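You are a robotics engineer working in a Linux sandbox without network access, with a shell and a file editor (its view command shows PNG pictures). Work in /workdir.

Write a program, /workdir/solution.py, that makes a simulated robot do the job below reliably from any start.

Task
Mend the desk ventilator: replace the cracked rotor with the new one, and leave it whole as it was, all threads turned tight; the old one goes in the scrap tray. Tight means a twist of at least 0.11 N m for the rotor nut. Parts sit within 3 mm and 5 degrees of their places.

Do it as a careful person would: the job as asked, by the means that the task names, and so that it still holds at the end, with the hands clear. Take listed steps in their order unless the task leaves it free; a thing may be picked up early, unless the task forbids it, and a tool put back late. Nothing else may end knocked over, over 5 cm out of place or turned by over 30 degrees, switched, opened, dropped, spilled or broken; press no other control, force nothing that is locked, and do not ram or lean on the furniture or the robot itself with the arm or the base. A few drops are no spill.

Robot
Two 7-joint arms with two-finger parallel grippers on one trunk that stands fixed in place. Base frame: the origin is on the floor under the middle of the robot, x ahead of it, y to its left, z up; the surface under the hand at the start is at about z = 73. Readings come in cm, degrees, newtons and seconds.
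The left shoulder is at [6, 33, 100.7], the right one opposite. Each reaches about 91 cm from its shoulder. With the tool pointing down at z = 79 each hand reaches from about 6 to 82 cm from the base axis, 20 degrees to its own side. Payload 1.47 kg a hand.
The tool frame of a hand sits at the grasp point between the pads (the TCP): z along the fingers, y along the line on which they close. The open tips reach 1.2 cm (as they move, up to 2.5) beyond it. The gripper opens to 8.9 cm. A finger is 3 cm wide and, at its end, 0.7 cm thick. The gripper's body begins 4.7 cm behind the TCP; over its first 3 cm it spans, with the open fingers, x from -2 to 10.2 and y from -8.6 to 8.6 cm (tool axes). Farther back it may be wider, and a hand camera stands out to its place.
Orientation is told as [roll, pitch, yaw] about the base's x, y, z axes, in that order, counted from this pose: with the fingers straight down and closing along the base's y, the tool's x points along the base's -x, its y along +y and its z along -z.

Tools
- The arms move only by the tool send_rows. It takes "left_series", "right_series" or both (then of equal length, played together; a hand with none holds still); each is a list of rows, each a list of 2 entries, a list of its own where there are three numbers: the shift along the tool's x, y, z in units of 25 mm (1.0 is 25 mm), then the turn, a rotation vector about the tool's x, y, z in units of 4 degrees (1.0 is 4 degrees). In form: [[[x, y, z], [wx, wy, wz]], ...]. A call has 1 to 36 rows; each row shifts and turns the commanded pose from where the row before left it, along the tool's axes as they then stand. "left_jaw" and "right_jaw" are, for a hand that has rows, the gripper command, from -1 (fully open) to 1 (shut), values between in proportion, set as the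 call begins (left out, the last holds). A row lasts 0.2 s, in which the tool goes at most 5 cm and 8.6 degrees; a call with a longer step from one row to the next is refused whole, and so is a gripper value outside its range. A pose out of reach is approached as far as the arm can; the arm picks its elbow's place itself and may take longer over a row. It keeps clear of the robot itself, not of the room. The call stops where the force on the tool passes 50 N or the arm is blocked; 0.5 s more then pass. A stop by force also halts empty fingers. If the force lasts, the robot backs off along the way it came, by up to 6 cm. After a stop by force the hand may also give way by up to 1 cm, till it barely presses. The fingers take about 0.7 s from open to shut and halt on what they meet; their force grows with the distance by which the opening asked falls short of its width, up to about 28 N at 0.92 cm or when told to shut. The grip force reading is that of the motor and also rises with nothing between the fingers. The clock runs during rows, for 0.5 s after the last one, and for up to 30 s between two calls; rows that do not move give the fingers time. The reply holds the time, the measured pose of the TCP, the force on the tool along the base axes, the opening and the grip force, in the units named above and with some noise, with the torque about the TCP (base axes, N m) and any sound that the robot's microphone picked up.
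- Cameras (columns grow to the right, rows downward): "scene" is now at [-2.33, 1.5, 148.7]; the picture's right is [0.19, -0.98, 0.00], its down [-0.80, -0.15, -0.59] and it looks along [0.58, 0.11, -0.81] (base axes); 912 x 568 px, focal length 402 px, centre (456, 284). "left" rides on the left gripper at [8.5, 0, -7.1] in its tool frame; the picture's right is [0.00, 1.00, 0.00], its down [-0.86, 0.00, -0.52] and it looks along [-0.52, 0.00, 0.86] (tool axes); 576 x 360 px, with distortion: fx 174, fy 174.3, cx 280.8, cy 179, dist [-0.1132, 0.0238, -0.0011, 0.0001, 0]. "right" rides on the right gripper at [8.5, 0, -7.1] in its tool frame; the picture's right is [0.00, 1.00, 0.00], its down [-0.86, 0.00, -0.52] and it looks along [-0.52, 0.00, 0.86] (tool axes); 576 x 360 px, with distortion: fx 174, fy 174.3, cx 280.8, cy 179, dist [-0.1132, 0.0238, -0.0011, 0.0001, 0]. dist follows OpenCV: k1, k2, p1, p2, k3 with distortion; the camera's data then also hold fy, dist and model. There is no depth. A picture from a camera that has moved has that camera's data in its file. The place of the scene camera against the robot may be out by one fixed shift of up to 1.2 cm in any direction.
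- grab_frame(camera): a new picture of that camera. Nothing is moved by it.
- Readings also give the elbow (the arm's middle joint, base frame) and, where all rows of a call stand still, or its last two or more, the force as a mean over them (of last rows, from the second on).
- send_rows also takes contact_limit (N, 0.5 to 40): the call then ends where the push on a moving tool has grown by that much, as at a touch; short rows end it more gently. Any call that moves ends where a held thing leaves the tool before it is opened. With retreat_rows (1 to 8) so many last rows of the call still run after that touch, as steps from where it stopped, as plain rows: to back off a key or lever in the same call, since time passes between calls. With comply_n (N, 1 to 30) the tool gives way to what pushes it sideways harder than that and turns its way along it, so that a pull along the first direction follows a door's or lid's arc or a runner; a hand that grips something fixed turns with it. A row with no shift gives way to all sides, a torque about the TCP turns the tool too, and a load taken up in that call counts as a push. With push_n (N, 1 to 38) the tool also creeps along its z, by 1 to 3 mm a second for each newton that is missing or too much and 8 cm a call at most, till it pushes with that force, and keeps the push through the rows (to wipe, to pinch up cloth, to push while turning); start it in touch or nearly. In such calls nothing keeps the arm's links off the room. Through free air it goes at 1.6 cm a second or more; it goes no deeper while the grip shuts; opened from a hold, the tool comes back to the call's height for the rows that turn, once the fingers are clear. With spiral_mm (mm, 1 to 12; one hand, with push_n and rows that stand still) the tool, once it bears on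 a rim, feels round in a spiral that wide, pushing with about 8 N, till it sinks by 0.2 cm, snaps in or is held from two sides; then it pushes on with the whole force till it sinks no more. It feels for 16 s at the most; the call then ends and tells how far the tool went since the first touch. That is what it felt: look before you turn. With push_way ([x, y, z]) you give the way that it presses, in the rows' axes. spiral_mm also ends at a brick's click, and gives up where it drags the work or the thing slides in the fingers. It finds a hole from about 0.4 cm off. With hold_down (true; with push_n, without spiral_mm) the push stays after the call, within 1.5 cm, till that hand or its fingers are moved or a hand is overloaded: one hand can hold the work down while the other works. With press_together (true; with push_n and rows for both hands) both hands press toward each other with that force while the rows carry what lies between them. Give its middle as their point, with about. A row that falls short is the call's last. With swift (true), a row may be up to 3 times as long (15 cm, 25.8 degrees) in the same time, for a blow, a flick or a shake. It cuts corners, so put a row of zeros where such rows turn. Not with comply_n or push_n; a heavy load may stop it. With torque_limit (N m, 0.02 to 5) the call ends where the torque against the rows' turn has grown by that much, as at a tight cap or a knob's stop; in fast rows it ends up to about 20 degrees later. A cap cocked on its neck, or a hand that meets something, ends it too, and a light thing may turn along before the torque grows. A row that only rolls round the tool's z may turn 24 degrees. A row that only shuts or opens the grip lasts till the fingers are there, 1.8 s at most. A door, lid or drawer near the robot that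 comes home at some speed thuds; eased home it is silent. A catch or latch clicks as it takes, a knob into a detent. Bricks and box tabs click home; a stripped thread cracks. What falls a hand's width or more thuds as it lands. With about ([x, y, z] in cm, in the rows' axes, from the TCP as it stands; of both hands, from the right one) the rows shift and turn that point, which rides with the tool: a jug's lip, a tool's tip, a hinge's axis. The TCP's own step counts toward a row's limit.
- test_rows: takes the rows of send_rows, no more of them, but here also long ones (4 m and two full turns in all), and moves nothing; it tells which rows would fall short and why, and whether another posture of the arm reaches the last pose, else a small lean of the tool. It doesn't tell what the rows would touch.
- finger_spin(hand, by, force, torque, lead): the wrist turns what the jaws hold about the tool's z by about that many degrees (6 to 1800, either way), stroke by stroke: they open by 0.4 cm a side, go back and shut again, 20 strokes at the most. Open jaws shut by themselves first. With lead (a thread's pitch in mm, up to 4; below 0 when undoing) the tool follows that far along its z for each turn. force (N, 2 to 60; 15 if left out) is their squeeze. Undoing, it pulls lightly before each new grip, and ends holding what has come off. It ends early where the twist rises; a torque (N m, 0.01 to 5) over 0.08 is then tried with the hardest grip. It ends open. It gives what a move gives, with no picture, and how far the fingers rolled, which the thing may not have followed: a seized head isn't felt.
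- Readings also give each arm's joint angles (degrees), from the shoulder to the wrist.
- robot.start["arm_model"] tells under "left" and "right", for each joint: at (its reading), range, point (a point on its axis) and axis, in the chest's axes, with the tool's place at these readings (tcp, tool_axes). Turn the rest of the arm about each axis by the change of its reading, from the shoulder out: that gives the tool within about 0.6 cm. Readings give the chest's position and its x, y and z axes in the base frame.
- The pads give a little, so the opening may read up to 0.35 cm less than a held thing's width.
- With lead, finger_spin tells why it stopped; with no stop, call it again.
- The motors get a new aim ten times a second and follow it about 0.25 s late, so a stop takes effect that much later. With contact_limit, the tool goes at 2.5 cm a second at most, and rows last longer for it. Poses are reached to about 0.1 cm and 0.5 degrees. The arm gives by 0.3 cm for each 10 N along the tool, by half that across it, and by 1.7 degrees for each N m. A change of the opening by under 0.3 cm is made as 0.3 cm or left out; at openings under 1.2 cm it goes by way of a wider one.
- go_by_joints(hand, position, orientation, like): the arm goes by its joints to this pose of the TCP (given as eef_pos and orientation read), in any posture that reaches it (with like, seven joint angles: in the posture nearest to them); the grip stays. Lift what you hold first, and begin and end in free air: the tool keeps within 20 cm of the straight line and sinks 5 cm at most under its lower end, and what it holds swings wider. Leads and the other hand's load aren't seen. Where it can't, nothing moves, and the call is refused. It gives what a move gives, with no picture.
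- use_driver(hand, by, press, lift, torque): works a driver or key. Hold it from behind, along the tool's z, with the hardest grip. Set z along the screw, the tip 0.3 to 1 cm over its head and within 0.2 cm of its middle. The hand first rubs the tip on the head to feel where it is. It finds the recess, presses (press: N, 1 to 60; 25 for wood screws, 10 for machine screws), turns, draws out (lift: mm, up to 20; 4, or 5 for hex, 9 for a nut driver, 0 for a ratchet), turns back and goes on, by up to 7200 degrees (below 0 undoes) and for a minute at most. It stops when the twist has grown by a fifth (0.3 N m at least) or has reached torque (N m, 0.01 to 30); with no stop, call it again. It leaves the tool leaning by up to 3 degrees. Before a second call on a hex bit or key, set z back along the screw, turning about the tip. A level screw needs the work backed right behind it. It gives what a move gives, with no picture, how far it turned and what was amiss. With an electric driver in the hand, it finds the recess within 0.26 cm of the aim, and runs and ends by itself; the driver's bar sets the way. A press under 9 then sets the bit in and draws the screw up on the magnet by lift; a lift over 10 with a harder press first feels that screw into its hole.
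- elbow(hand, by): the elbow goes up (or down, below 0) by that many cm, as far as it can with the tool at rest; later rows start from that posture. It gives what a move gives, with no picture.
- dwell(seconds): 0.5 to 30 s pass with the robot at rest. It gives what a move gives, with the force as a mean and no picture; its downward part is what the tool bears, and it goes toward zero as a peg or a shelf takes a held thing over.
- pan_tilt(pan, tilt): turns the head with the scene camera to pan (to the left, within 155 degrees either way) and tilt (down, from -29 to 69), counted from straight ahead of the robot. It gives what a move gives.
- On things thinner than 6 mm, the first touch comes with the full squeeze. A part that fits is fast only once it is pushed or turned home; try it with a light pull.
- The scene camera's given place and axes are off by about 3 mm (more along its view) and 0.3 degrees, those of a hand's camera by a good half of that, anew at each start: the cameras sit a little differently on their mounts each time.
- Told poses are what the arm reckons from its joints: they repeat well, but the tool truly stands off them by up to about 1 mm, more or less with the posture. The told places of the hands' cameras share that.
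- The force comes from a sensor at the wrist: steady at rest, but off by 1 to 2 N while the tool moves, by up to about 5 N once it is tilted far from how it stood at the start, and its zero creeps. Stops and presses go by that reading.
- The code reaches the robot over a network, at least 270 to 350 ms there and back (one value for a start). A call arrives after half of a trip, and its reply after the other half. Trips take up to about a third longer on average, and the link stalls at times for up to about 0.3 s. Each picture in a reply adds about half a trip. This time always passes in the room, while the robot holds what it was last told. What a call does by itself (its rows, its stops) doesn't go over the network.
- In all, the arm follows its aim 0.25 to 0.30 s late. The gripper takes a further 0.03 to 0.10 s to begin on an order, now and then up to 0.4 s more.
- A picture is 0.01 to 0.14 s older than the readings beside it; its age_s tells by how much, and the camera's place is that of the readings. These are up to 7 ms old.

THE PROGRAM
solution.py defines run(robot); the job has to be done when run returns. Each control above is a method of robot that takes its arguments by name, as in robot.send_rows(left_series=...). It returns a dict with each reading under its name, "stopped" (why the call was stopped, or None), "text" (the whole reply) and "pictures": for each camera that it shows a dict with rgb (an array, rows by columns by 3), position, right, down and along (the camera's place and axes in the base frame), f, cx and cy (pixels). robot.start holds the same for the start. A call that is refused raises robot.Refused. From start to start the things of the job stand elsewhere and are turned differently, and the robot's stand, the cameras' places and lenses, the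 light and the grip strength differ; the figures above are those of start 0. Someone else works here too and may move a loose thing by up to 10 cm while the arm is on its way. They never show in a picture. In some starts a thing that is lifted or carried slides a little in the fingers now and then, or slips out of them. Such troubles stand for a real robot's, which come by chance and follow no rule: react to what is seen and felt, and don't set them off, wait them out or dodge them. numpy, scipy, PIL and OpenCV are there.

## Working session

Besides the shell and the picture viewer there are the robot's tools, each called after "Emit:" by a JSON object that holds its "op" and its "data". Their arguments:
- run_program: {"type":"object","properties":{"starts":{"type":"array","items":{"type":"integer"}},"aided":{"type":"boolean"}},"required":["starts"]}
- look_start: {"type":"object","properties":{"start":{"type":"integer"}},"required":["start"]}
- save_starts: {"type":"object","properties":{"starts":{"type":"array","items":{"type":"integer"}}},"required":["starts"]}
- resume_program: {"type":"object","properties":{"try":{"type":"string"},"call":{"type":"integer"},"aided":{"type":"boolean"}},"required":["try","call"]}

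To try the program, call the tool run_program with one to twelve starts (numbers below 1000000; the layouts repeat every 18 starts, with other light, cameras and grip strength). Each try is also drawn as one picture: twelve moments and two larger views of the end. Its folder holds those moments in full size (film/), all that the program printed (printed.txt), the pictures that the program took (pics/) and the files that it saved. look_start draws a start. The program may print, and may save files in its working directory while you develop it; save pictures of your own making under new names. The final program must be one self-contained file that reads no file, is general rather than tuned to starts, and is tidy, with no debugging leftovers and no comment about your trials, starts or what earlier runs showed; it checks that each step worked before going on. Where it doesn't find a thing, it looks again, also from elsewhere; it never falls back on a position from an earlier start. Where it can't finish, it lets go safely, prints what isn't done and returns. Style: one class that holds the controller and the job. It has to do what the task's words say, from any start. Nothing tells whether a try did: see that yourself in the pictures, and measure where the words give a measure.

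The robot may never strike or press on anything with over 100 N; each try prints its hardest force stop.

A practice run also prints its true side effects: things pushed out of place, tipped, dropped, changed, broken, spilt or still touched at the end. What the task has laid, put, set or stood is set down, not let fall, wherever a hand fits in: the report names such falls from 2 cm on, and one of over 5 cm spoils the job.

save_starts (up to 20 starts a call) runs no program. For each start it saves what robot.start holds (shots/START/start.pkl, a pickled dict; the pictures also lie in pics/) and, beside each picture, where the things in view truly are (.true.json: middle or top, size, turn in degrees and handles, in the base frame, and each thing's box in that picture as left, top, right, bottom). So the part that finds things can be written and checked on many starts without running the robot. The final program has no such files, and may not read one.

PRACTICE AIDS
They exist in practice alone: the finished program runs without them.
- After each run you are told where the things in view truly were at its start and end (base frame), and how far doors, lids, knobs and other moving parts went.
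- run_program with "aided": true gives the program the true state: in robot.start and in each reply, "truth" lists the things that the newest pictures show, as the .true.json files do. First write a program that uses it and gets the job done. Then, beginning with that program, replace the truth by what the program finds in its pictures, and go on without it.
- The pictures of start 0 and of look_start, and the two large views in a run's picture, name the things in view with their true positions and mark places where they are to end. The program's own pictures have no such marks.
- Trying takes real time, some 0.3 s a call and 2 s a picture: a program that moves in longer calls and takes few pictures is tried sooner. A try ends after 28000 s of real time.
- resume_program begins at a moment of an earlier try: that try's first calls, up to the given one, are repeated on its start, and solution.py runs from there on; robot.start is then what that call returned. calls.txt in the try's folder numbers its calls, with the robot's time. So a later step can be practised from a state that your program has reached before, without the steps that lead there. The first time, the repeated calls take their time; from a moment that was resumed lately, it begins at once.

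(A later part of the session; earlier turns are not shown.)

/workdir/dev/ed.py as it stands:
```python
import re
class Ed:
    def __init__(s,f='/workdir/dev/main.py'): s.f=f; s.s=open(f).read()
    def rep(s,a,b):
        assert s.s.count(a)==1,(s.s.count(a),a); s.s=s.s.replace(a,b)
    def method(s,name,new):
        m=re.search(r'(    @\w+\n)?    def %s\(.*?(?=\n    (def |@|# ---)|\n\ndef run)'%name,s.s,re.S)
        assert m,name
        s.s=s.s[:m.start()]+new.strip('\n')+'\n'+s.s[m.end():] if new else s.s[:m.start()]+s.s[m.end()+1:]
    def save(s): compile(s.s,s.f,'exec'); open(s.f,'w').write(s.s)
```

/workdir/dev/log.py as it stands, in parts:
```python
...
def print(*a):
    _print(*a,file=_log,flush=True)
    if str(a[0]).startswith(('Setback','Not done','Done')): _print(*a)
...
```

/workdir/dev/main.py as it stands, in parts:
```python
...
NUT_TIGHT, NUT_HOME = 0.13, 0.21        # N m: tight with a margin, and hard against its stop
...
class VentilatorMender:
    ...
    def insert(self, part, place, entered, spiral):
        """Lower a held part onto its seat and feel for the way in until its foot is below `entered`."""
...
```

```bash
cd /workdir && grep -n "NUT_TIGHT" dev/main_v6.py; python3 - <<'E'
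import glob,re
for f in sorted(glob.glob('/workdir/runs/0[56]*/log.txt')):
    L=[l for l in open(f) if re.search(r'tighten_nut l ',l)]
    if not L: continue
    T=[float(re.search(r'Tz=(\S+)',l)[1]) for l in L]
    print(f.split('/')[-2],T[0],[round(t-T[0],2) for t in T[1:]], 'CRACK' if 'crack' in open(f).read().replace('cracked rotor','') else '')
E
```

```text
47:NUT_TIGHT, NUT_HOME = 0.13, 0.18        # N m: tight with a margin, and hard against its stop
242:            tight_steps += twist >= NUT_TIGHT
053_start28 0.01 [0.1, 0.13, 0.13, 0.14, 0.18] 
053_start29 0.01 [0.09, 0.09, 0.12, 0.14, 0.17, 0.2] 
053_start30 -0.01 [0.07, 0.13, 0.16, 0.17, 0.13, 0.15, 0.36] 
053_start31 0.0 [0.1, 0.04, 0.09, 0.09, 0.1, 0.12, 0.13, 0.3] 
053_start32 0.02 [0.13, 0.14, 0.15, 0.2] 
053_start33 0.01 [0.1, 0.13, 0.16, 0.16, 0.14, 0.18] 
053_start36 0.0 [0.07, 0.03, 0.08, 0.1, 0.14, 0.15, 0.1, 0.02, 0.12, 0.24] 
053_start37 0.03 [0.09, 0.07, 0.16, 0.16, 0.17, 0.18] 
053_start38 0.01 [0.08, 0.11, 0.09, 0.16, 0.09, 0.29] 
053_start39 0.0 [0.12, 0.11, 0.12, 0.19] 
053_start40 -0.01 [0.04, 0.14, 0.14, 0.13, 0.15, 0.19] 
055_start41 0.01 [0.1, 0.12, 0.17, 0.16, 0.15, 0.18] 
055_start42 0.02 [0.13, 0.16, 0.16, 0.14, 0.26] 
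055_start43 0.02 [0.13, 0.15, 0.15, 0.18] 
055_start45 -0.01 [0.12, 0.13, 0.16, 0.19] 
055_start46 0.01 [0.05, 0.06, 0.1, 0.11, 0.0, 0.08, 0.25] 
055_start47 0.0 [0.11, 0.14, 0.16, 0.19] 
055_start48 0.02 [0.11, 0.14, 0.18] 
055_start49 -0.01 [0.12, 0.14, 0.15, 0.18] 
055_start505 -0.01 [0.13, 0.15, 0.15, 0.2] 
055_start509 0.01 [0.1, 0.11, 0.11, 0.13, 0.09, 0.11, 0.12, 0.31] 
056_start511 0.04 [0.14, 0.16, 0.2] 
057_start511 0.04 [0.11, 0.13, 0.13, 0.18] 
058_start1 -0.02 [0.11, 0.11, 0.02, -0.04, 0.09, 0.09, 0.11, -0.01, 0.07, 0.12, 0.0, 0.07, 0.03, 0.01, 0.02, -0.03, 0.0, 0.11, 0.14, 0.15, 0.15, 0.23] 
058_start12 0.01 [0.12, 0.14, 0.17, 0.13, 0.13, 0.17, 0.25] 
058_start16 -0.01 [0.13, 0.15, 0.16, 0.18] 
058_start17 0.05 [0.1, 0.14, 0.16, 0.16, 0.19] 
058_start6 0.0 [0.11, 0.11, 0.15, 0.17, 0.17, 0.19] 
058_start7 -0.01 [0.11, 0.12, 0.15, 0.16, 0.2] 
058_start8 0.04 [0.01, 0.02, 0.01, 0.02, 0.02, 0.01, 0.01, 0.01, 0.01, 0.0, 0.0, 0.01, -0.01, -0.01, 0.01, 0.0, 0.0, 0.07, 0.09, 0.13, 0.16, 0.16, 0.12, 0.21] 
058_start9 0.03 [0.09, 0.11, 0.13, 0.14, 0.17, 0.1, 0.15, 0.23] 
061_start17 0.05 [0.12, 0.15, 0.18, 0.2, 0.17, 0.42] 
```

```bash
cd /workdir && python3 - <<'E'
import sys; sys.path.insert(0,'dev')
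from ed import Ed
e=Ed()
e.rep("NUT_TIGHT, NUT_HOME = 0.13, 0.21        # N m: tight with a margin, and hard against its stop","NUT_TIGHT, NUT_HOME = 0.13, 0.18        # N m: tight with a margin, and firmly home")
e.rep("WRIST = 24.0                # how far the wrist lies behind it","WRIST = 24.0                # how far the wrist lies behind the tool point")
e.save()
E
cp dev/main.py dev/main_v7.py; cp dev/main.py solution.py; awk 'length>118' solution.py; wc -l solution.py; sed -n 14,52p solution.py
```

```text
1131 solution.py

TABLE = 73.0
CARRY = TABLE + 22.0        # tool height at which a held part clears the ventilator
SIDE = {"left": 1, "right": -1}
OTHER = {"left": "right", "right": "left"}
SHOULDER = {"left": (6.0, 33.0), "right": (6.0, -33.0)}
REACH = {"left": (35.5, 66.5), "right": (32.5, 66.5)}       # any nearer, the left elbow meets the wall
REST = {"left": (44.0, 22.0, TABLE + 31.0), "right": (44.0, -42.0, TABLE + 31.0)}
YAW = {"left": 270, "right": -270}      # with the camera on the hand's own side
PARKING = {"left": (-21, 6), "right": (-19, -27), "guard": (-24, -12)}      # from the ventilator
WORKSPACE = (50.0, -5.0), 50.0, 0.5     # middle, half width and cell of the table's chart
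FINGERTIP = 2.5             # how far nearly shut fingers reach beyond the tool point
WRIST = 24.0                # how far the wrist lies behind the tool point
CAMERA_ASIDE = 8.5          # of a hand's camera from the tool's axis
STANDOFF = 8.3              # height of the tool over what its camera measures
ENTRY = 10.0                # how far a leaning tool comes and goes along its axis
LEANS = 0, 15, 25, 35, -15, -25, -35, -45
TIP_LEANS = -25, 50         # of the tool, where it takes and where it leaves a tumbled part
HANDOVER = np.array([49.0, -10.0, TABLE + 35.0])
UP, DOWN = (0, 0, 1), (0, 0, -1)
STILL = [[0, 0, 0], [0, 0, 0]]
TRIES = 8

# Corners of a hand in its tool's axes: fingertips, knuckles, body and camera.
HAND = np.array([(x, side * y, z) for side in (1, -1) for x, y, z in (
    (1.5, 3.5, 2.3), (-1.5, 3.5, 2.3), (0, 7, -4.5), (2, 5, -4.7), (-2, 5, -4.7), (3.7, 4.5, -12),
    (-3.7, 4.5, -12), (-6, 2, -7.5), (-6, 2, -11.5), (9, 2, -5.8), (10.2, 2, -8))])
# Heights over the table, and the ventilator's radius at each.
OUTLINE = (2.0, 2.5, 7.5, 11.5, 14.5, 17.5, 19.0), (7.2, 5.0, 5.0, 10.1, 10.1, 2.0, -2.0)
RIM_HEIGHT, RIM_RADIUS = TABLE + 13.1, 10.1
PEG_RADIUS, LUG_RADIUS = 10.8, 2.0
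RING_RADIUS, RING_SAG = 9.0, 11         # of the guard, and how far it droops when held by its ring
KNOB_TOP = TABLE + 17.4
TRAY_FLOOR, TRAY_RIM, TRAY_WIDTH = TABLE + 0.4, TABLE + 2.8, 18.0
HEAVY = 5.5                 # N: more than any part weighs, and less than the ventilator
NUT_PITCH = 1.0             # mm
NUT_TIGHT, NUT_HOME = 0.13, 0.18        # N m: tight with a margin, and firmly home

# area: what shows of its colour from above; width, play: the finger gap that holds it;
```

Emit:
{"op": "run_program", "data": {"starts": [50,51,52,53,54,55,56,57,58,59,60,61]}}

```text
start 50: the program ran to its end; ended at 1072 s after 407 calls; force stops 4, the hardest at 81 N; side effects: none; picture: runs/062_start50/film.png
truly, at the start (base frame, cm): new rotor middle [53.9, 22.8, 74.4], turned -104.0 degrees; front guard middle [64.0, -2.0, 87.9], turned -90.0 degrees; rotor nut middle [64.0, -2.0, 86.0], turned -90.0 degrees; guard clip middle [64.0, 8.8, 87.2], turned -90.0 degrees; guard clip middle [64.0, -12.8, 87.2], turned -90.0 degrees; cracked rotor middle [64.0, -2.6, 83.6], turned -90.0 degrees; scrap top [81.3, 22.7, 73.4], turned -84.0 degrees; divider middle [69.0, -48.3, 78.2], turned -90.0 degrees; divider middle [69.0, -45.5, 78.2], turned -90.0 degrees
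truly, at the end (base frame, cm): new rotor middle [64.3, -2.5, 83.6], turned -59.0 degrees; front guard middle [40.0, -14.0, 75.4], turned -120.0 degrees; rotor nut middle [33.8, 46.7, 74.0], turned -120.0 degrees; guard clip middle [42.9, 4.0, 74.0], turned -105.0 degrees; guard clip middle [45.1, -28.8, 74.0], turned -88.0 degrees; cracked rotor middle [81.6, 22.2, 74.8], turned -67.0 degrees; scrap top [81.3, 22.7, 73.4], turned -84.0 degrees; tomato paste can middle [58.7, -34.6, 77.8], turned -73.0 degrees; herring can middle [58.7, -26.3, 77.8], turned -56.0 degrees; tomato paste can middle [67.0, -34.6, 77.8], turned -88.0 degrees; divider middle [69.0, -42.7, 78.2], turned -90.0 degrees; divider middle [69.0, -45.5, 78.2], turned -90.0 degrees; divider middle [69.0, -48.3, 78.2], turned -90.0 degrees; tomato paste can middle [67.0, -26.3, 77.8], turned -100.0 degrees; divider block middle [69.0, -45.5, 74.2], turned 0.0 degrees; card tray middle [67.0, -30.5, 74.7], turned -90.0 degrees
Setback in 'screw the nut on tight': the nut is not in the fingers
Setback in 'screw the nut on tight': the nut is not in the fingers
Setback in 'screw the nut on tight': the nut is not in the fingers
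Setback in 'screw the nut on tight': the nut is not in the fingers
Setback in 'screw the nut on tight': stopped in row 11 (left hand): the force on the tool passed its limit at 63 N (the readings are from after the stop); the commanded pose is now the measured one
Setback in 'screw the nut on tight': stopped in row 11 (left hand): the force on the tool passed its limit at 81 N (the readings are from after the stop); the commanded pose is now the measured one
Setback in 'screw the nut on tight': stopped in row 11 (left hand): the force on the tool passed its limit at 50 N (the readings are from after the stop); the commanded pose is now the measured one
Setback in 'screw the nut on tight': stopped in row 11 (left hand): the force on the tool passed its limit at 63 N (the readings are from after the stop); the commanded pose is now the measured one
Not done: screw the nut on tight; fit the guard; fit the left clip; fit the right clip

start 51: the program ran to its end; ended at 1237 s after 395 calls; force stops 0; side effects: none; picture: runs/062_start51/film.png
truly, at the start (base frame, cm): new rotor middle [44.1, 31.6, 74.4], turned 14.0 degrees; front guard middle [64.0, 3.0, 87.9], turned -90.0 degrees; rotor nut middle [64.0, 3.0, 86.0], turned -90.0 degrees; guard clip middle [64.0, 13.8, 87.2], turned -90.0 degrees; guard clip middle [64.0, -7.8, 87.2], turned -90.0 degrees; cracked rotor middle [64.0, 2.4, 83.6], turned -90.0 degrees; scrap top [88.3, 21.0, 73.4], turned -106.0 degrees; herring can middle [58.7, -21.3, 77.8], turned -56.0 degrees
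truly, at the end (base frame, cm): new rotor middle [64.1, 3.7, 83.6], turned 74.0 degrees; front guard middle [63.9, 3.1, 87.9], turned -90.0 degrees; rotor nut middle [63.9, 3.1, 86.0], turned 169.0 degrees; guard clip middle [63.9, 13.9, 87.2], turned -90.0 degrees; guard clip middle [64.0, -7.7, 87.2], turned -77.0 degrees; cracked rotor middle [88.5, 20.5, 74.8], turned -71.0 degrees; scrap top [88.3, 21.0, 73.4], turned -106.0 degrees; tomato paste can middle [58.7, -29.6, 77.8], turned -73.0 degrees; herring can middle [58.7, -21.3, 77.8], turned -56.0 degrees; divider middle [69.0, -43.3, 78.2], turned -90.0 degrees; divider middle [69.0, -40.5, 78.2], turned -90.0 degrees; tomato paste can middle [67.0, -29.6, 77.8], turned -88.0 degrees; divider middle [69.0, -37.7, 78.2], turned -90.0 degrees; desk ventilator middle [63.9, 3.1, 80.1], turned -90.0 degrees; divider block middle [69.0, -40.5, 74.2], turned 0.0 degrees; tomato paste can middle [67.0, -21.3, 77.8], turned -100.0 degrees
Setback in 'fit the right clip': the right clip is not in the fingers
Done.

start 52: the program ran to its end; ended at 1085 s after 343 calls; force stops 0; side effects: none; picture: runs/062_start52/film.png
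truly, at the start (base frame, cm): new rotor middle [38.7, 17.6, 74.4], turned 100.0 degrees; front guard middle [59.0, -2.0, 87.9], turned -90.0 degrees; rotor nut middle [59.0, -2.0, 86.0], turned -90.0 degrees; guard clip middle [59.0, 8.8, 87.2], turned -90.0 degrees; guard clip middle [59.0, -12.8, 87.2], turned -90.0 degrees; cracked rotor middle [59.0, -2.6, 83.6], turned -90.0 degrees; scrap top [74.3, 26.2, 73.4], turned -124.0 degrees; herring can middle [53.7, -26.3, 77.8], turned -56.0 degrees; desk ventilator middle [59.0, -2.0, 80.1], turned -90.0 degrees; tomato paste can middle [62.0, -26.3, 77.8], turned -100.0 degrees; tomato paste can middle [53.7, -34.6, 77.8], turned -73.0 degrees; tomato paste can middle [62.0, -34.6, 77.8], turned -88.0 degrees; card tray middle [62.0, -30.5, 74.7], turned -90.0 degrees; herring can middle [70.3, -26.3, 77.8], turned -140.0 degrees; herring can middle [70.3, -34.6, 77.8], turned -139.0 degrees; divider middle [64.0, -42.7, 78.2], turned -90.0 degrees
truly, at the end (base frame, cm): new rotor middle [58.8, -1.4, 83.6], turned 100.0 degrees; front guard middle [58.9, -2.0, 87.9], turned -91.0 degrees; rotor nut middle [58.9, -2.0, 86.1], turned -85.0 degrees; guard clip middle [59.0, 8.8, 87.2], turned -104.0 degrees; guard clip middle [58.8, -12.8, 87.2], turned -89.0 degrees; cracked rotor middle [74.5, 25.7, 74.8], turned -62.0 degrees; scrap top [74.3, 26.2, 73.4], turned -124.0 degrees; tomato paste can middle [53.7, -34.6, 77.8], turned -73.0 degrees; herring can middle [53.7, -26.3, 77.8], turned -56.0 degrees; tomato paste can middle [62.0, -34.6, 77.8], turned -88.0 degrees; divider middle [64.0, -42.7, 78.2], turned -90.0 degrees; divider middle [64.0, -45.5, 78.2], turned -90.0 degrees; divider middle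 [64.0, -48.3, 78.2], turned -90.0 degrees; tomato paste can middle [62.0, -26.3, 77.8], turned -100.0 degrees; divider block middle [64.0, -45.5, 74.2], turned 0.0 degrees; card tray middle [62.0, -30.5, 74.7], turned -90.0 degrees
Done.

start 53: the program ran to its end; ended at 1070 s after 339 calls; force stops 0; side effects: none; picture: runs/062_start53/film.png
truly, at the start (base frame, cm): new rotor middle [50.9, 24.4, 74.4], turned -18.0 degrees; front guard middle [59.0, -2.0, 87.9], turned -90.0 degrees; rotor nut middle [59.0, -2.0, 86.0], turned -90.0 degrees; guard clip middle [59.0, 8.8, 87.2], turned -90.0 degrees; guard clip middle [59.0, -12.8, 87.2], turned -90.0 degrees; cracked rotor middle [59.0, -2.6, 83.6], turned -90.0 degrees; scrap top [81.6, 20.8, 73.4], turned -90.0 degrees; herring can middle [53.7, -26.3, 77.8], turned -56.0 degrees; desk ventilator middle [59.0, -2.0, 80.1], turned -90.0 degrees; tomato paste can middle [53.7, -34.6, 77.8], turned -73.0 degrees; tomato paste can middle [62.0, -26.3, 77.8], turned -100.0 degrees; tomato paste can middle [62.0, -34.6, 77.8], turned -88.0 degrees
truly, at the end (base frame, cm): new rotor middle [59.5, -1.5, 83.6], turned 44.0 degrees; front guard middle [58.9, -1.8, 87.9], turned -94.0 degrees; rotor nut middle [59.0, -1.9, 86.0], turned -89.0 degrees; guard clip middle [59.2, 8.9, 87.2], turned -91.0 degrees; guard clip middle [58.8, -12.7, 87.2], turned -90.0 degrees; cracked rotor middle [81.6, 20.3, 74.8], turned -63.0 degrees; scrap top [81.6, 20.8, 73.4], turned -90.0 degrees; tomato paste can middle [53.7, -34.6, 77.8], turned -73.0 degrees; herring can middle [53.7, -26.3, 77.8], turned -56.0 degrees; tomato paste can middle [62.0, -34.6, 77.8], turned -88.0 degrees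; divider middle [64.0, -42.7, 78.2], turned -90.0 degrees; divider middle [64.0, -45.5, 78.2], turned -90.0 degrees; divider middle [64.0, -48.3, 78.2], turned -90.0 degrees; tomato paste can middle [62.0, -26.3, 77.8], turned -100.0 degrees; divider block middle [64.0, -45.5, 74.2], turned 0.0 degrees; card tray middle [62.0, -30.5, 74.7], turned -90.0 degrees
Done.

start 54: the program ran to its end; ended at 1080 s after 329 calls; force stops 0; side effects: none; picture: runs/062_start54/film.png
truly, at the start (base frame, cm): new rotor middle [38.2, 9.9, 74.4], turned 17.0 degrees; front guard middle [59.0, -2.0, 87.9], turned -90.0 degrees; rotor nut middle [59.0, -2.0, 86.0], turned -90.0 degrees; guard clip middle [59.0, 8.8, 87.2], turned -90.0 degrees; guard clip middle [59.0, -12.8, 87.2], turned -90.0 degrees; cracked rotor middle [59.0, -2.6, 83.6], turned -90.0 degrees; scrap top [71.0, 25.2, 73.4], turned -70.0 degrees; herring can middle [53.7, -26.4, 77.8], turned -56.0 degrees; desk ventilator middle [59.0, -2.0, 80.1], turned -90.0 degrees; scrap tray middle [71.0, 25.2, 74.4], turned -70.0 degrees; tomato paste can middle [53.7, -34.7, 77.8], turned -73.0 degrees
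truly, at the end (base frame, cm): new rotor middle [59.7, -1.7, 83.6], turned 16.0 degrees; front guard middle [59.1, -1.8, 87.9], turned -90.0 degrees; rotor nut middle [59.1, -1.9, 86.1], turned -72.0 degrees; guard clip middle [59.1, 8.9, 87.2], turned -119.0 degrees; guard clip middle [59.1, -12.7, 87.2], turned -90.0 degrees; cracked rotor middle [71.3, 24.7, 74.8], turned -63.0 degrees; scrap top [71.0, 25.2, 73.4], turned -70.0 degrees; tomato paste can middle [53.7, -34.7, 77.8], turned -73.0 degrees; herring can middle [53.7, -26.4, 77.8], turned -56.0 degrees; tomato paste can middle [62.0, -34.7, 77.8], turned -88.0 degrees; divider middle [64.0, -42.7, 78.2], turned -90.0 degrees; divider middle [64.0, -45.5, 78.2], turned -90.0 degrees; divider middle [64.0, -48.3, 78.2], turned -90.0 degrees; tomato paste can middle [62.0, -26.3, 77.8], turned -100.0 degrees; divider block middle [64.0, -45.5, 74.2], turned 0.0 degrees; card tray middle [62.0, -30.5, 74.7], turned -90.0 degrees
Done.

start 55: the program ran to its end; ended at 1080 s after 335 calls; force stops 0; side effects: none; picture: runs/062_start55/film.png
truly, at the start (base frame, cm): new rotor middle [37.4, 9.6, 74.4], turned -137.0 degrees; front guard middle [59.0, -2.0, 87.9], turned -90.0 degrees; rotor nut middle [59.0, -2.0, 86.0], turned -90.0 degrees; guard clip middle [59.0, 8.8, 87.2], turned -90.0 degrees; guard clip middle [59.0, -12.8, 87.2], turned -90.0 degrees; cracked rotor middle [59.0, -2.6, 83.6], turned -90.0 degrees; scrap top [69.0, 25.3, 73.4], turned -92.0 degrees; herring can middle [53.7, -26.4, 77.8], turned -56.0 degrees; desk ventilator middle [59.0, -2.0, 80.1], turned -90.0 degrees; tomato paste can middle [62.0, -26.3, 77.8], turned -100.0 degrees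; tomato paste can middle [53.7, -34.7, 77.8], turned -73.0 degrees; tomato paste can middle [62.0, -34.7, 77.8], turned -88.0 degrees; herring can middle [70.3, -26.3, 77.8], turned -140.0 degrees; card tray middle [62.0, -30.5, 74.7], turned -90.0 degrees; herring can middle [70.3, -34.6, 77.8], turned -139.0 degrees
truly, at the end (base frame, cm): new rotor middle [58.5, -2.4, 83.6], turned -137.0 degrees; front guard middle [59.0, -1.9, 87.9], turned -90.0 degrees; rotor nut middle [59.0, -1.9, 86.1], turned -53.0 degrees; guard clip middle [59.0, 8.9, 87.2], turned -105.0 degrees; guard clip middle [59.1, -12.7, 87.2], turned -89.0 degrees; cracked rotor middle [69.2, 24.6, 74.8], turned -63.0 degrees; scrap top [69.0, 25.3, 73.4], turned -92.0 degrees; tomato paste can middle [53.7, -34.7, 77.8], turned -73.0 degrees; herring can middle [53.7, -26.4, 77.8], turned -56.0 degrees; tomato paste can middle [62.0, -34.7, 77.8], turned -88.0 degrees; divider middle [64.0, -42.7, 78.2], turned -90.0 degrees; divider middle [64.0, -45.5, 78.2], turned -90.0 degrees; divider middle [64.0, -48.3, 78.2], turned -90.0 degrees; tomato paste can middle [62.0, -26.3, 77.8], turned -100.0 degrees; divider block middle [64.0, -45.5, 74.2], turned 0.0 degrees; card tray middle [62.0, -30.5, 74.7], turned -90.0 degrees
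Done.

start 56: the program ran to its end; ended at 1096 s after 332 calls; force stops 0; side effects: none; picture: runs/062_start56/film.png
truly, at the start (base frame, cm): new rotor middle [48.3, 21.4, 74.4], turned 82.0 degrees; front guard middle [59.0, -2.0, 87.9], turned -90.0 degrees; rotor nut middle [59.0, -2.0, 86.0], turned -90.0 degrees; guard clip middle [59.0, 8.8, 87.2], turned -90.0 degrees; guard clip middle [59.0, -12.8, 87.2], turned -90.0 degrees; cracked rotor middle [59.0, -2.6, 83.6], turned -90.0 degrees; scrap top [71.7, 23.5, 73.4], turned -79.0 degrees; desk ventilator middle [59.0, -2.0, 80.1], turned -90.0 degrees; herring can middle [53.7, -26.4, 77.8], turned -56.0 degrees; scrap tray middle [71.7, 23.5, 74.4], turned -79.0 degrees; tomato paste can middle [62.0, -26.3, 77.8], turned -100.0 degrees; tomato paste can middle [53.7, -34.7, 77.8], turned -73.0 degrees
truly, at the end (base frame, cm): new rotor middle [58.9, -1.4, 83.6], turned 82.0 degrees; front guard middle [58.9, -1.9, 87.9], turned -90.0 degrees; rotor nut middle [58.9, -2.0, 86.0], turned -89.0 degrees; guard clip middle [58.9, 8.8, 87.2], turned -90.0 degrees; guard clip middle [58.8, -12.8, 87.2], turned -90.0 degrees; cracked rotor middle [71.9, 22.8, 74.8], turned -65.0 degrees; scrap top [71.7, 23.5, 73.4], turned -79.0 degrees; tomato paste can middle [53.7, -34.7, 77.8], turned -73.0 degrees; herring can middle [53.7, -26.4, 77.8], turned -56.0 degrees; tomato paste can middle [62.0, -34.7, 77.8], turned -88.0 degrees; divider middle [64.0, -42.7, 78.2], turned -90.0 degrees; divider middle [64.0, -45.5, 78.2], turned -90.0 degrees; divider middle [64.0, -48.3, 78.2], turned -90.0 degrees; tomato paste can middle [62.0, -26.3, 77.8], turned -100.0 degrees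; divider block middle [64.0, -45.5, 74.2], turned 0.0 degrees; card tray middle [62.0, -30.5, 74.7], turned -90.0 degrees
Done.

start 57: the program ran to its end; ended at 1085 s after 330 calls; force stops 0; side effects: none; picture: runs/062_start57/film.png
truly, at the start (base frame, cm): new rotor middle [52.4, 27.3, 74.4], turned 64.0 degrees; front guard middle [59.0, -2.0, 87.9], turned -90.0 degrees; rotor nut middle [59.0, -2.0, 86.0], turned -90.0 degrees; guard clip middle [59.0, 8.8, 87.2], turned -90.0 degrees; guard clip middle [59.0, -12.8, 87.2], turned -90.0 degrees; cracked rotor middle [59.0, -2.6, 83.6], turned -90.0 degrees; scrap top [79.3, 20.8, 73.4], turned -90.0 degrees; herring can middle [53.7, -26.3, 77.8], turned -56.0 degrees; desk ventilator middle [59.0, -2.0, 80.1], turned -90.0 degrees; tomato paste can middle [53.7, -34.6, 77.8], turned -73.0 degrees; tomato paste can middle [62.0, -26.3, 77.8], turned -100.0 degrees; tomato paste can middle [62.0, -34.6, 77.8], turned -88.0 degrees
truly, at the end (base frame, cm): new rotor middle [58.6, -1.4, 83.6], turned 124.0 degrees; front guard middle [59.0, -2.0, 87.9], turned -91.0 degrees; rotor nut middle [59.0, -1.9, 86.1], turned -87.0 degrees; guard clip middle [59.1, 8.9, 87.2], turned -90.0 degrees; guard clip middle [58.9, -12.7, 87.2], turned -90.0 degrees; cracked rotor middle [79.6, 20.0, 74.8], turned -66.0 degrees; scrap top [79.3, 20.8, 73.4], turned -90.0 degrees; tomato paste can middle [53.7, -34.6, 77.8], turned -73.0 degrees; herring can middle [53.7, -26.3, 77.8], turned -56.0 degrees; tomato paste can middle [62.0, -34.6, 77.8], turned -88.0 degrees; divider middle [64.0, -42.7, 78.2], turned -90.0 degrees; divider middle [64.0, -45.5, 78.2], turned -90.0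 degrees; divider middle [64.0, -48.3, 78.2], turned -90.0 degrees; tomato paste can middle [62.0, -26.3, 77.8], turned -100.0 degrees; divider block middle [64.0, -45.5, 74.2], turned 0.0 degrees; card tray middle [62.0, -30.5, 74.7], turned -90.0 degrees
Done.

start 58: the program ran to its end; ended at 1233 s after 418 calls; force stops 0; side effects: none; picture: runs/062_start58/film.png
truly, at the start (base frame, cm): new rotor middle [49.2, 34.8, 74.4], turned -109.0 degrees; front guard middle [59.0, 3.0, 87.9], turned -90.0 degrees; rotor nut middle [59.0, 3.0, 86.0], turned -90.0 degrees; guard clip middle [59.0, 13.8, 87.2], turned -90.0 degrees; guard clip middle [59.0, -7.8, 87.2], turned -90.0 degrees; cracked rotor middle [59.0, 2.4, 83.6], turned -90.0 degrees; scrap top [75.1, 29.4, 73.4], turned -77.0 degrees; herring can middle [53.7, -21.4, 77.8], turned -56.0 degrees; desk ventilator middle [59.0, 3.0, 80.1], turned -90.0 degrees; tomato paste can middle [53.7, -29.7, 77.8], turned -73.0 degrees; tomato paste can middle [62.0, -21.3, 77.8], turned -100.0 degrees
truly, at the end (base frame, cm): new rotor middle [58.7, 3.7, 83.6], turned 95.0 degrees; front guard middle [58.7, 3.0, 87.9], turned -91.0 degrees; rotor nut middle [58.8, 3.1, 86.0], turned -105.0 degrees; guard clip middle [59.0, 13.9, 87.2], turned -89.0 degrees; guard clip middle [58.5, -7.7, 87.2], turned -90.0 degrees; cracked rotor middle [75.5, 28.8, 74.8], turned -67.0 degrees; scrap top [75.1, 29.4, 73.4], turned -77.0 degrees; tomato paste can middle [53.7, -29.7, 77.8], turned -73.0 degrees; divider middle [64.0, -43.3, 78.2], turned -90.0 degrees; divider middle [64.0, -40.5, 78.2], turned -90.0 degrees; divider middle [64.0, -37.7, 78.2], turned -90.0 degrees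; tomato paste can middle [62.0, -29.7, 77.8], turned -88.0 degrees; herring can middle [53.7, -21.4, 77.8], turned -56.0 degrees; desk ventilator middle [58.8, 3.1, 80.1], turned -91.0 degrees; divider block middle [64.0, -40.5, 74.2], turned 0.0 degrees; tomato paste can middle [62.0, -21.3, 77.8], turned -100.0 degrees
Setback in 'fit the new rotor': the new rotor is not in the fingers
Done.

start 59: the program ran to its end; ended at 1087 s after 334 calls; force stops 0; side effects: none; picture: runs/062_start59/film.png
truly, at the start (base frame, cm): new rotor middle [45.0, 24.8, 74.4], turned 135.0 degrees; front guard middle [59.0, -2.0, 87.9], turned -90.0 degrees; rotor nut middle [59.0, -2.0, 86.0], turned -90.0 degrees; guard clip middle [59.0, 8.8, 87.2], turned -90.0 degrees; guard clip middle [59.0, -12.8, 87.2], turned -90.0 degrees; cracked rotor middle [59.0, -2.6, 83.6], turned -90.0 degrees; scrap top [70.4, 24.4, 73.4], turned -96.0 degrees; herring can middle [53.7, -26.4, 77.8], turned -56.0 degrees; tomato paste can middle [53.7, -34.7, 77.8], turned -73.0 degrees; desk ventilator middle [59.0, -2.0, 80.1], turned -90.0 degrees; tomato paste can middle [62.0, -26.3, 77.8], turned -100.0 degrees
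truly, at the end (base frame, cm): new rotor middle [58.2, -2.1, 83.6], turned -165.0 degrees; front guard middle [58.8, -1.9, 87.9], turned -91.0 degrees; rotor nut middle [58.9, -1.9, 86.1], turned -91.0 degrees; guard clip middle [59.1, 8.9, 87.2], turned -90.0 degrees; guard clip middle [58.7, -12.7, 87.2], turned -89.0 degrees; cracked rotor middle [70.6, 23.7, 74.8], turned -65.0 degrees; scrap top [70.4, 24.4, 73.4], turned -96.0 degrees; tomato paste can middle [53.7, -34.7, 77.8], turned -73.0 degrees; herring can middle [53.7, -26.4, 77.8], turned -56.0 degrees; tomato paste can middle [62.0, -34.7, 77.8], turned -88.0 degrees; divider middle [64.0, -42.7, 78.2], turned -90.0 degrees; divider middle [64.0, -45.5, 78.2], turned -90.0 degrees; divider middle [64.0, -48.3, 78.2], turned -90.0 degrees; tomato paste can middle [62.0, -26.3, 77.8], turned -100.0 degrees; divider block middle [64.0, -45.5, 74.2], turned 0.0 degrees; card tray middle [62.0, -30.5, 74.7], turned -90.0 degrees
Done.

start 60: the program ran to its end; ended at 1085 s after 327 calls; force stops 0; side effects: none; picture: runs/062_start60/film.png
truly, at the start (base frame, cm): new rotor middle [42.9, 29.5, 74.4], turned 46.0 degrees; front guard middle [64.0, 3.0, 87.9], turned -90.0 degrees; rotor nut middle [64.0, 3.0, 86.0], turned -90.0 degrees; guard clip middle [64.0, 13.8, 87.2], turned -90.0 degrees; guard clip middle [64.0, -7.8, 87.2], turned -90.0 degrees; cracked rotor middle [64.0, 2.4, 83.6], turned -90.0 degrees; scrap top [75.8, 31.8, 73.4], turned -89.0 degrees; desk ventilator middle [64.0, 3.0, 80.1], turned -90.0 degrees; herring can middle [58.7, -21.3, 77.8], turned -56.0 degrees
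truly, at the end (base frame, cm): new rotor middle [64.1, 3.7, 83.6], turned 76.0 degrees; front guard middle [63.9, 3.1, 87.9], turned -90.0 degrees; rotor nut middle [63.9, 3.1, 86.1], turned -115.0 degrees; guard clip middle [63.9, 13.9, 87.2], turned -90.0 degrees; guard clip middle [64.0, -7.7, 87.2], turned -89.0 degrees; cracked rotor middle [76.2, 31.3, 74.8], turned -63.0 degrees; scrap top [75.8, 31.8, 73.4], turned -89.0 degrees; tomato paste can middle [58.7, -29.6, 77.8], turned -73.0 degrees; herring can middle [58.7, -21.3, 77.8], turned -56.0 degrees; divider middle [69.0, -43.3, 78.2], turned -90.0 degrees; divider middle [69.0, -40.5, 78.2], turned -90.0 degrees; tomato paste can middle [67.0, -29.6, 77.8], turned -88.0 degrees; divider middle [69.0, -37.7, 78.2], turned -90.0 degrees; desk ventilator middle [63.9, 3.1, 80.1], turned -90.0 degrees; divider block middle [69.0, -40.5, 74.2], turned 0.0 degrees; tomato paste can middle [67.0, -21.3, 77.8], turned -100.0 degrees
Done.

start 61: the program ran to its end; ended at 1078 s after 328 calls; force stops 0; side effects: none; picture: runs/062_start61/film.png
truly, at the start (base frame, cm): new rotor middle [41.8, 26.5, 74.4], turned 166.0 degrees; front guard middle [64.0, 8.0, 87.9], turned -90.0 degrees; rotor nut middle [64.0, 8.0, 86.0], turned -90.0 degrees; guard clip middle [64.0, 18.8, 87.2], turned -90.0 degrees; guard clip middle [64.0, -2.8, 87.2], turned -90.0 degrees; cracked rotor middle [64.0, 7.4, 83.6], turned -90.0 degrees; scrap top [79.7, 33.5, 73.4], turned -100.0 degrees
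truly, at the end (base frame, cm): new rotor middle [63.5, 8.2, 83.6], turned 165.0 degrees; front guard middle [64.1, 8.1, 87.9], turned -90.0 degrees; rotor nut middle [64.1, 8.1, 86.1], turned -82.0 degrees; guard clip middle [64.1, 18.9, 87.2], turned -135.0 degrees; guard clip middle [64.1, -2.7, 87.2], turned -90.0 degrees; cracked rotor middle [80.1, 33.0, 74.8], turned -66.0 degrees; scrap top [79.7, 33.5, 73.4], turned -100.0 degrees; tomato paste can middle [58.7, -24.6, 77.8], turned -73.0 degrees; desk ventilator middle [64.1, 8.1, 80.1], turned -90.0 degrees; divider middle [69.0, -38.3, 78.2], turned -90.0 degrees; divider middle [69.0, -35.5, 78.2], turned -90.0 degrees; divider middle [69.0, -32.7, 78.2], turned -90.0 degrees; tomato paste can middle [67.0, -24.6, 77.8], turned -88.0 degrees; divider block middle [69.0, -35.5, 74.2], turned 0.0 degrees; herring can middle [58.7, -16.3, 77.8], turned -56.0 degrees; tomato paste can middle [67.0, -16.3, 77.8], turned -100.0 degrees
Done.
```

View /workdir/runs/062_start50/film.png

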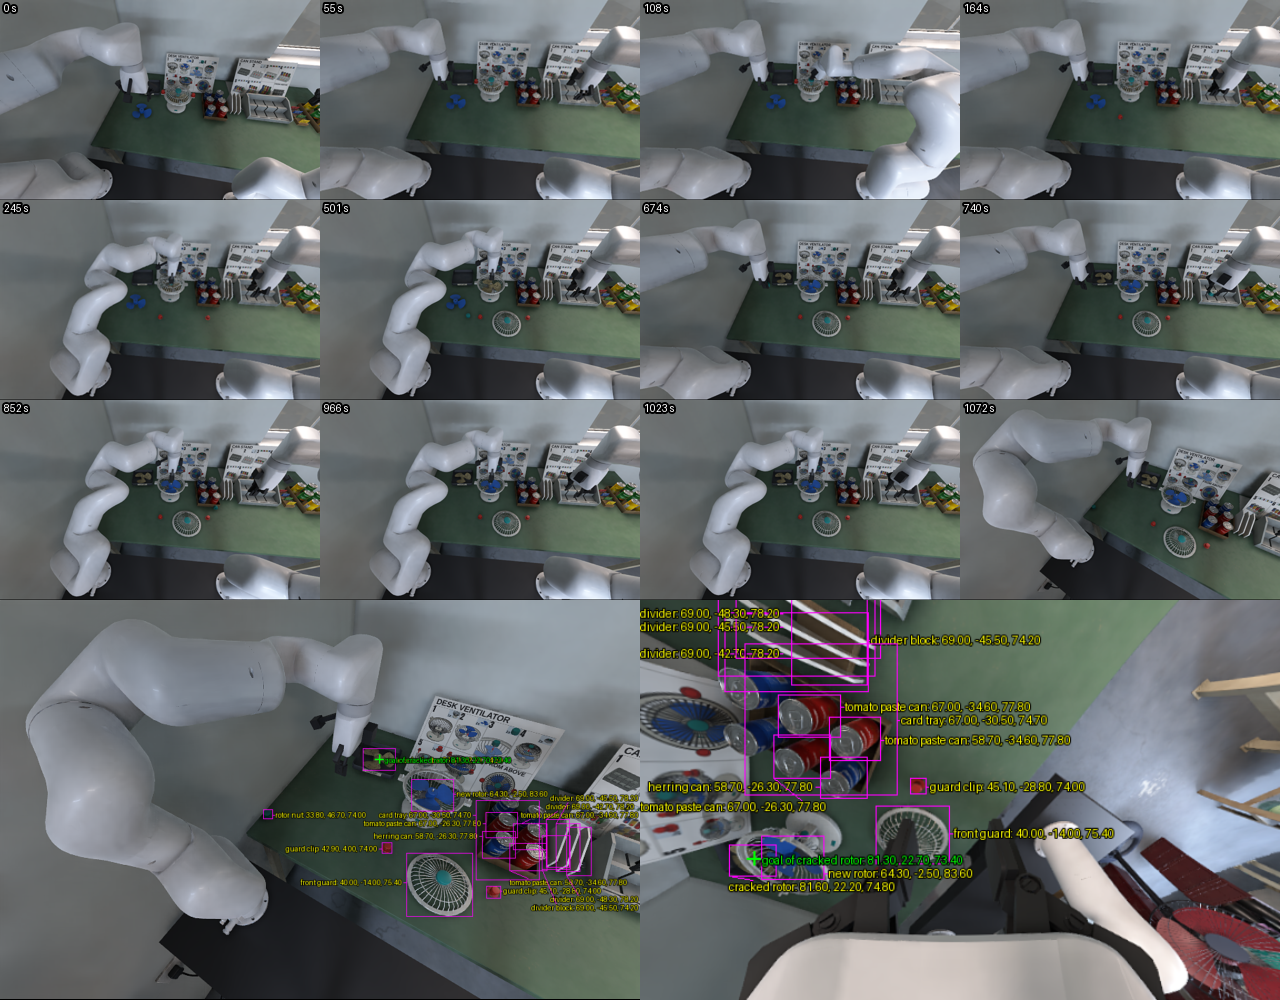

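```bash
cd /workdir && cmp solution.py dev/main.py && echo same; ls runs/062_start50 runs/062_start50/pics | tr '\n' ' '; sed -n 185,300p runs/062_start50/calls.txt | tr '\n' ';'
```

```text
same
runs/062_start50: calls.txt film film.png pics printed.txt solution.py  runs/062_start50/pics: 000_left.json 000_left.png 000_right.json 000_right.png 000_scene.json 000_scene.png 005_scene.json 005_scene.png 010_left.json 010_left.png 012_left.json 012_left.png 019_left.json 019_left.png 026_left.json 026_left.png 034_right.json 034_right.png 041_right.json 041_right.png 047_left.json 047_left.png 059_left.json 059_left.png 075_scene.json 075_scene.png 088_left.json 088_left.png 101_right.json 101_right.png 114_scene.json 114_scene.png 128_left.json 128_left.png 130_left.json 130_left.png 138_scene.json 138_scene.png 149_left.json 149_left.png 163_scene.json 163_scene.png 175_left.json 175_left.png 176_scene.json 176_scene.png 180_left.json 180_left.png 197_left.json 197_left.png 204_left.json 204_left.png 205_scene.json 205_scene.png 207_left.json 207_left.png 209_left.json 209_left.png 212_left.json 212_left.png 228_left.json 228_left.png 229_left.json 229_left.png 230_scene.json 230_scene.png 232_left.json 232_left.png 235_left.json 235_left.png 249_left.json 249_left.png 250_scene.json 250_scene.png 252_left.json 252_left.png 255_left.json 255_left.png 264_scene.json 264_scene.png 271_scene.json 271_scene.png 275_scene.json 275_scene.png 278_right.json 278_right.png 281_right.json 281_right.png 294_scene.json 294_scene.png 304_right.json 304_right.png 307_right.json 307_right.png 322_left.json 322_left.png 323_scene.json 323_scene.png 327_right.json 327_right.png 330_right.json 330_right.png 339_scene.json 339_scene.png 346_left.json 346_left.png 347_scene.json 347_scene.png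 351_right.json 351_right.png 363_scene.json 363_scene.png 371_scene.json 371_scene.png 375_scene.json 375_scene.png 377_left.json 377_left.png 380_left.json 380_left.png 395_left.json 395_left.png 397_scene.json 397_scene.png 400_scene.json 400_scene.png 409_left.json 409_left.png 411_scene.json 411_scene.png 414_scene.json 414_scene.png 423_left.json 423_left.png 425_scene.json 425_scene.png 428_scene.json 428_scene.png 437_left.json 437_left.png 439_scene.json 439_scene.png 442_scene.json 442_scene.png 185 591.5 s send_rows;186 597.8 s send_rows;187 599.0 s send_rows;188 600.5 s send_rows;189 601.7 s send_rows;190 604.5 s send_rows;191 604.8 s grab_frame;192 605.6 s grab_frame;193 606.3 s grab_frame;194 609.7 s send_rows;195 610.0 s grab_frame;196 611.9 s send_rows;197 617.7 s send_rows;198 618.0 s grab_frame;199 619.5 s send_rows;200 622.2 s send_rows;201 624.0 s send_rows;202 625.5 s send_rows;203 627.6 s send_rows;204 628.9 s send_rows;205 630.3 s send_rows;206 631.5 s send_rows;207 633.5 s send_rows;208 637.1 s send_rows;209 638.6 s send_rows;210 640.4 s send_rows;211 640.7 s grab_frame;212 641.4 s grab_frame;213 644.4 s send_rows;214 644.7 s grab_frame;215 646.6 s send_rows;216 652.6 s send_rows;217 652.9 s grab_frame;218 655.2 s send_rows;219 656.4 s send_rows;220 664.0 s send_rows;221 665.0 s send_rows;222 666.9 s send_rows;223 668.3 s send_rows;224 671.1 s send_rows;225 673.3 s send_rows;226 673.6 s grab_frame;227 676.8 s send_rows;228 678.9 s send_rows;229 682.3 s send_rows;230 685.6 s send_rows;231 686.8 s send_rows;232 688.2 s send_rows;233 688.5 s grab_frame;234 691.5 s send_rows;235 694.3 s send_rows;236 695.9 s pan_tilt;237 696.2 s grab_frame;238 702.7 s send_rows;239 704.7 s send_rows;240 705.0 s grab_frame;241 706.9 s send_rows;242 713.5 s send_rows;243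 713.8 s grab_frame;244 716.0 s send_rows;245 717.1 s send_rows;246 724.8 s send_rows;247 725.8 s send_rows;248 727.7 s send_rows;249 728.9 s send_rows;250 730.4 s send_rows;251 732.2 s send_rows;252 734.0 s send_rows;253 738.4 s send_rows;254 740.0 s pan_tilt;255 740.3 s grab_frame;256 743.0 s send_rows;257 745.1 s send_rows;258 748.3 s send_rows;259 751.6 s send_rows;260 752.9 s send_rows;261 754.3 s send_rows;262 756.9 s send_rows;263 758.5 s send_rows;264 759.8 s send_rows;265 760.2 s grab_frame;266 762.0 s send_rows;267 767.9 s send_rows;268 768.2 s grab_frame;269 770.5 s send_rows;270 771.8 s send_rows;271 779.2 s send_rows;272 781.0 s send_rows;273 783.0 s send_rows;274 785.8 s send_rows;275 788.3 s send_rows;276 789.6 s send_rows;277 791.0 s send_rows;278 792.8 s send_rows;279 796.4 s send_rows;280 797.6 s send_rows;281 799.6 s send_rows;282 799.9 s grab_frame;283 800.5 s grab_frame;284 804.8 s send_rows;285 807.5 s send_rows;286 809.0 s send_rows;287 809.3 s grab_frame;288 811.2 s send_rows;289 817.9 s send_rows;290 818.2 s grab_frame;291 820.4 s send_rows;292 821.6 s send_rows;293 829.3 s send_rows;294 830.3 s send_rows;295 832.2 s send_rows;296 833.6 s send_rows;297 836.4 s send_rows;298 838.4 s send_rows;299 838.7 s grab_frame;300 840.5 s send_rows;
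```

```bash
cd /workdir && python3 - <<'E'
import cv2,numpy as np
names="230_scene 232_left 235_left 250_scene 252_left 255_left 271_scene 278_right 281_right 294_scene 304_right 307_right 323_scene 327_right 330_right 339_scene 347_scene 351_right 363_scene 371_scene 377_left 380_left 395_left 400_scene".split()
ims=[]
for n in names:
    im=cv2.imread(f'runs/062_start50/pics/{n}.png')
    if 'scene' in n: im=im[100:420,180:692]
    else: im=im[60:360,48:528]
    im=cv2.resize(im,(400,250),interpolation=cv2.INTER_AREA); cv2.putText(im,n,(2,14),0,0.5,(0,255,255),1); ims.append(im)
cv2.imwrite('/tmp/a.png',np.vstack([np.hstack(ims[i:i+4]) for i in range(0,24,4)]))
E
```

```text
(no output)
```

View /tmp/a.png

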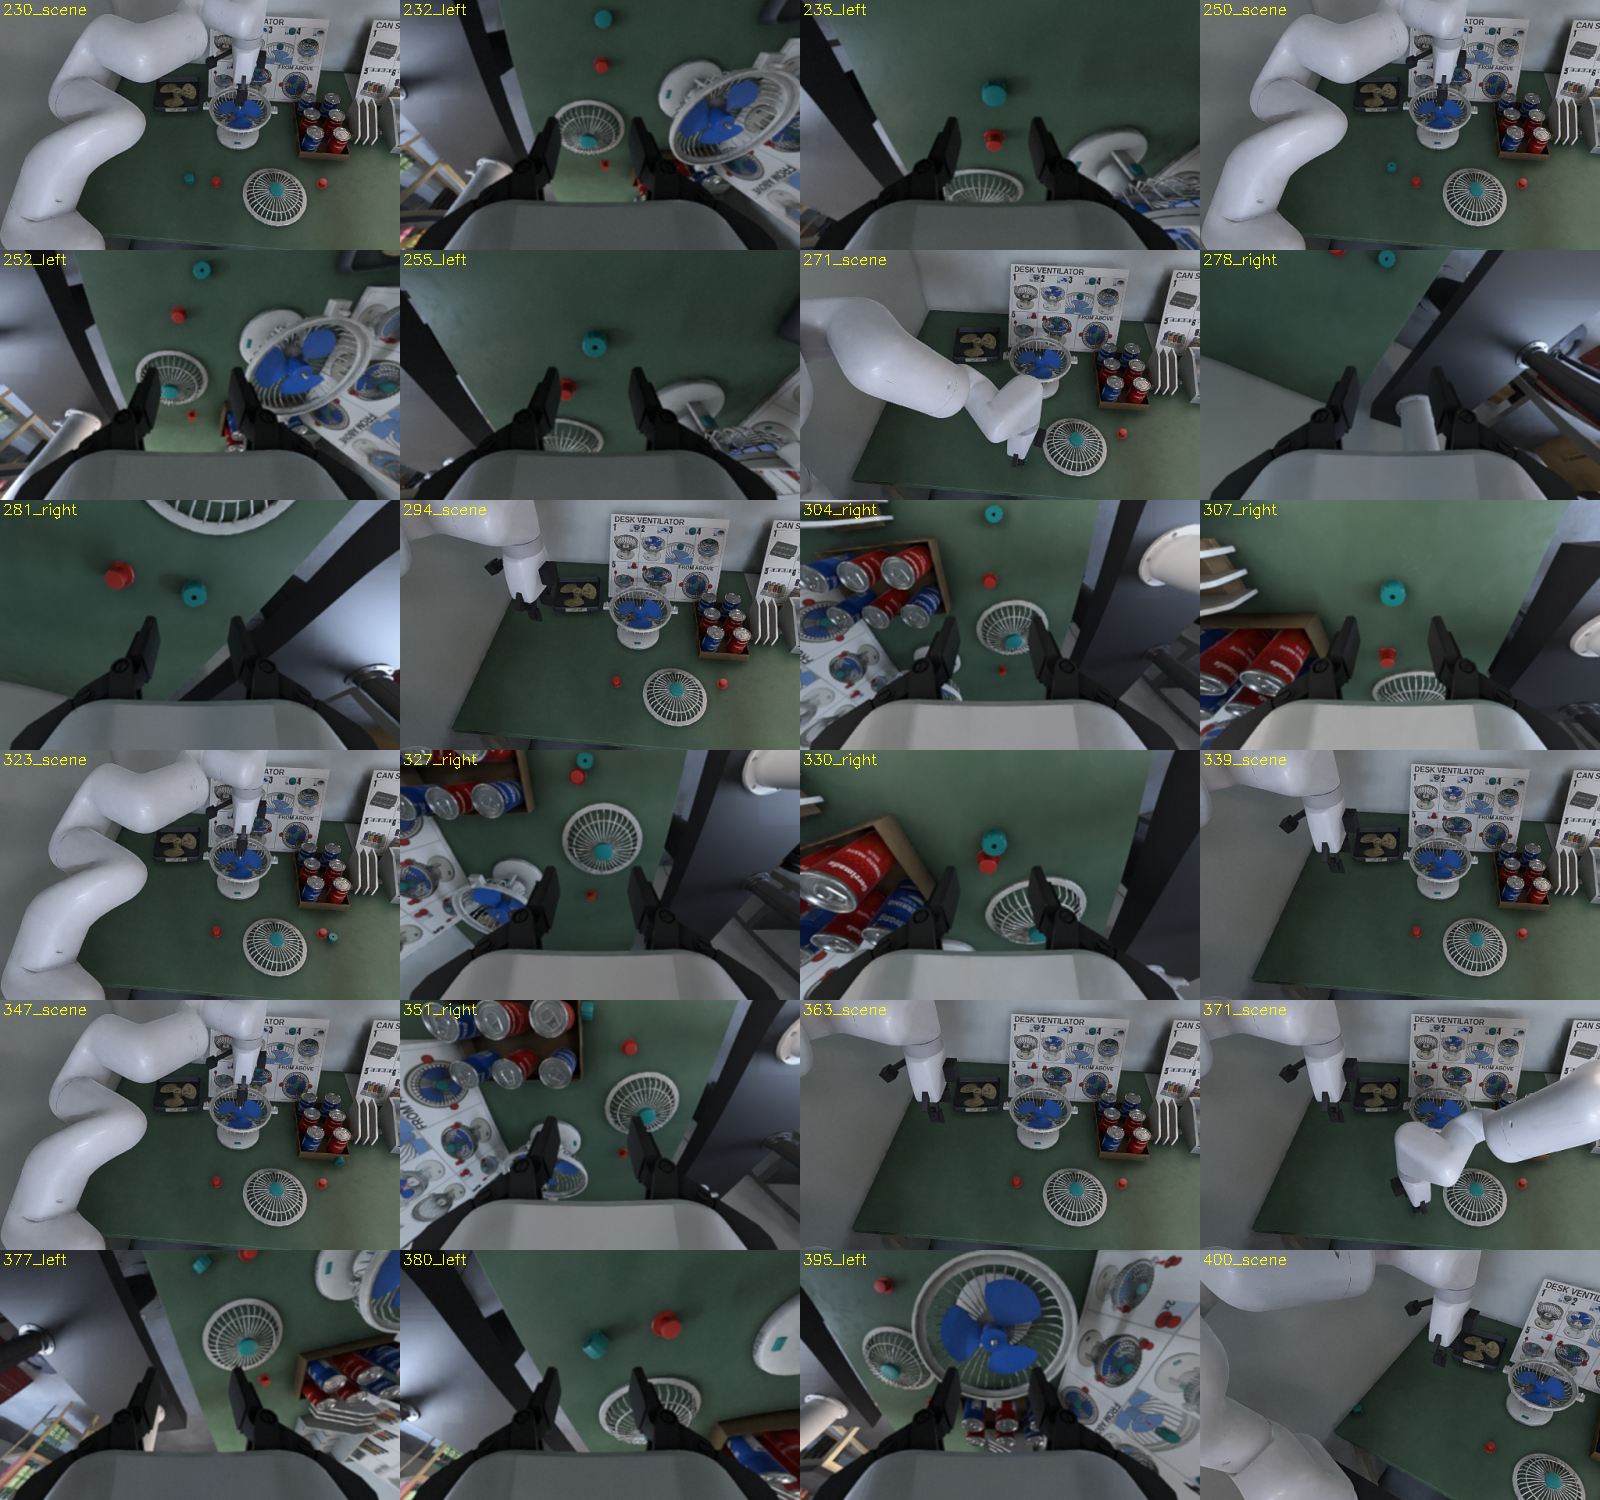

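```bash
cd /workdir && cat dev/main.py dev/log.py > solution.py
```

```text
(no output)
```

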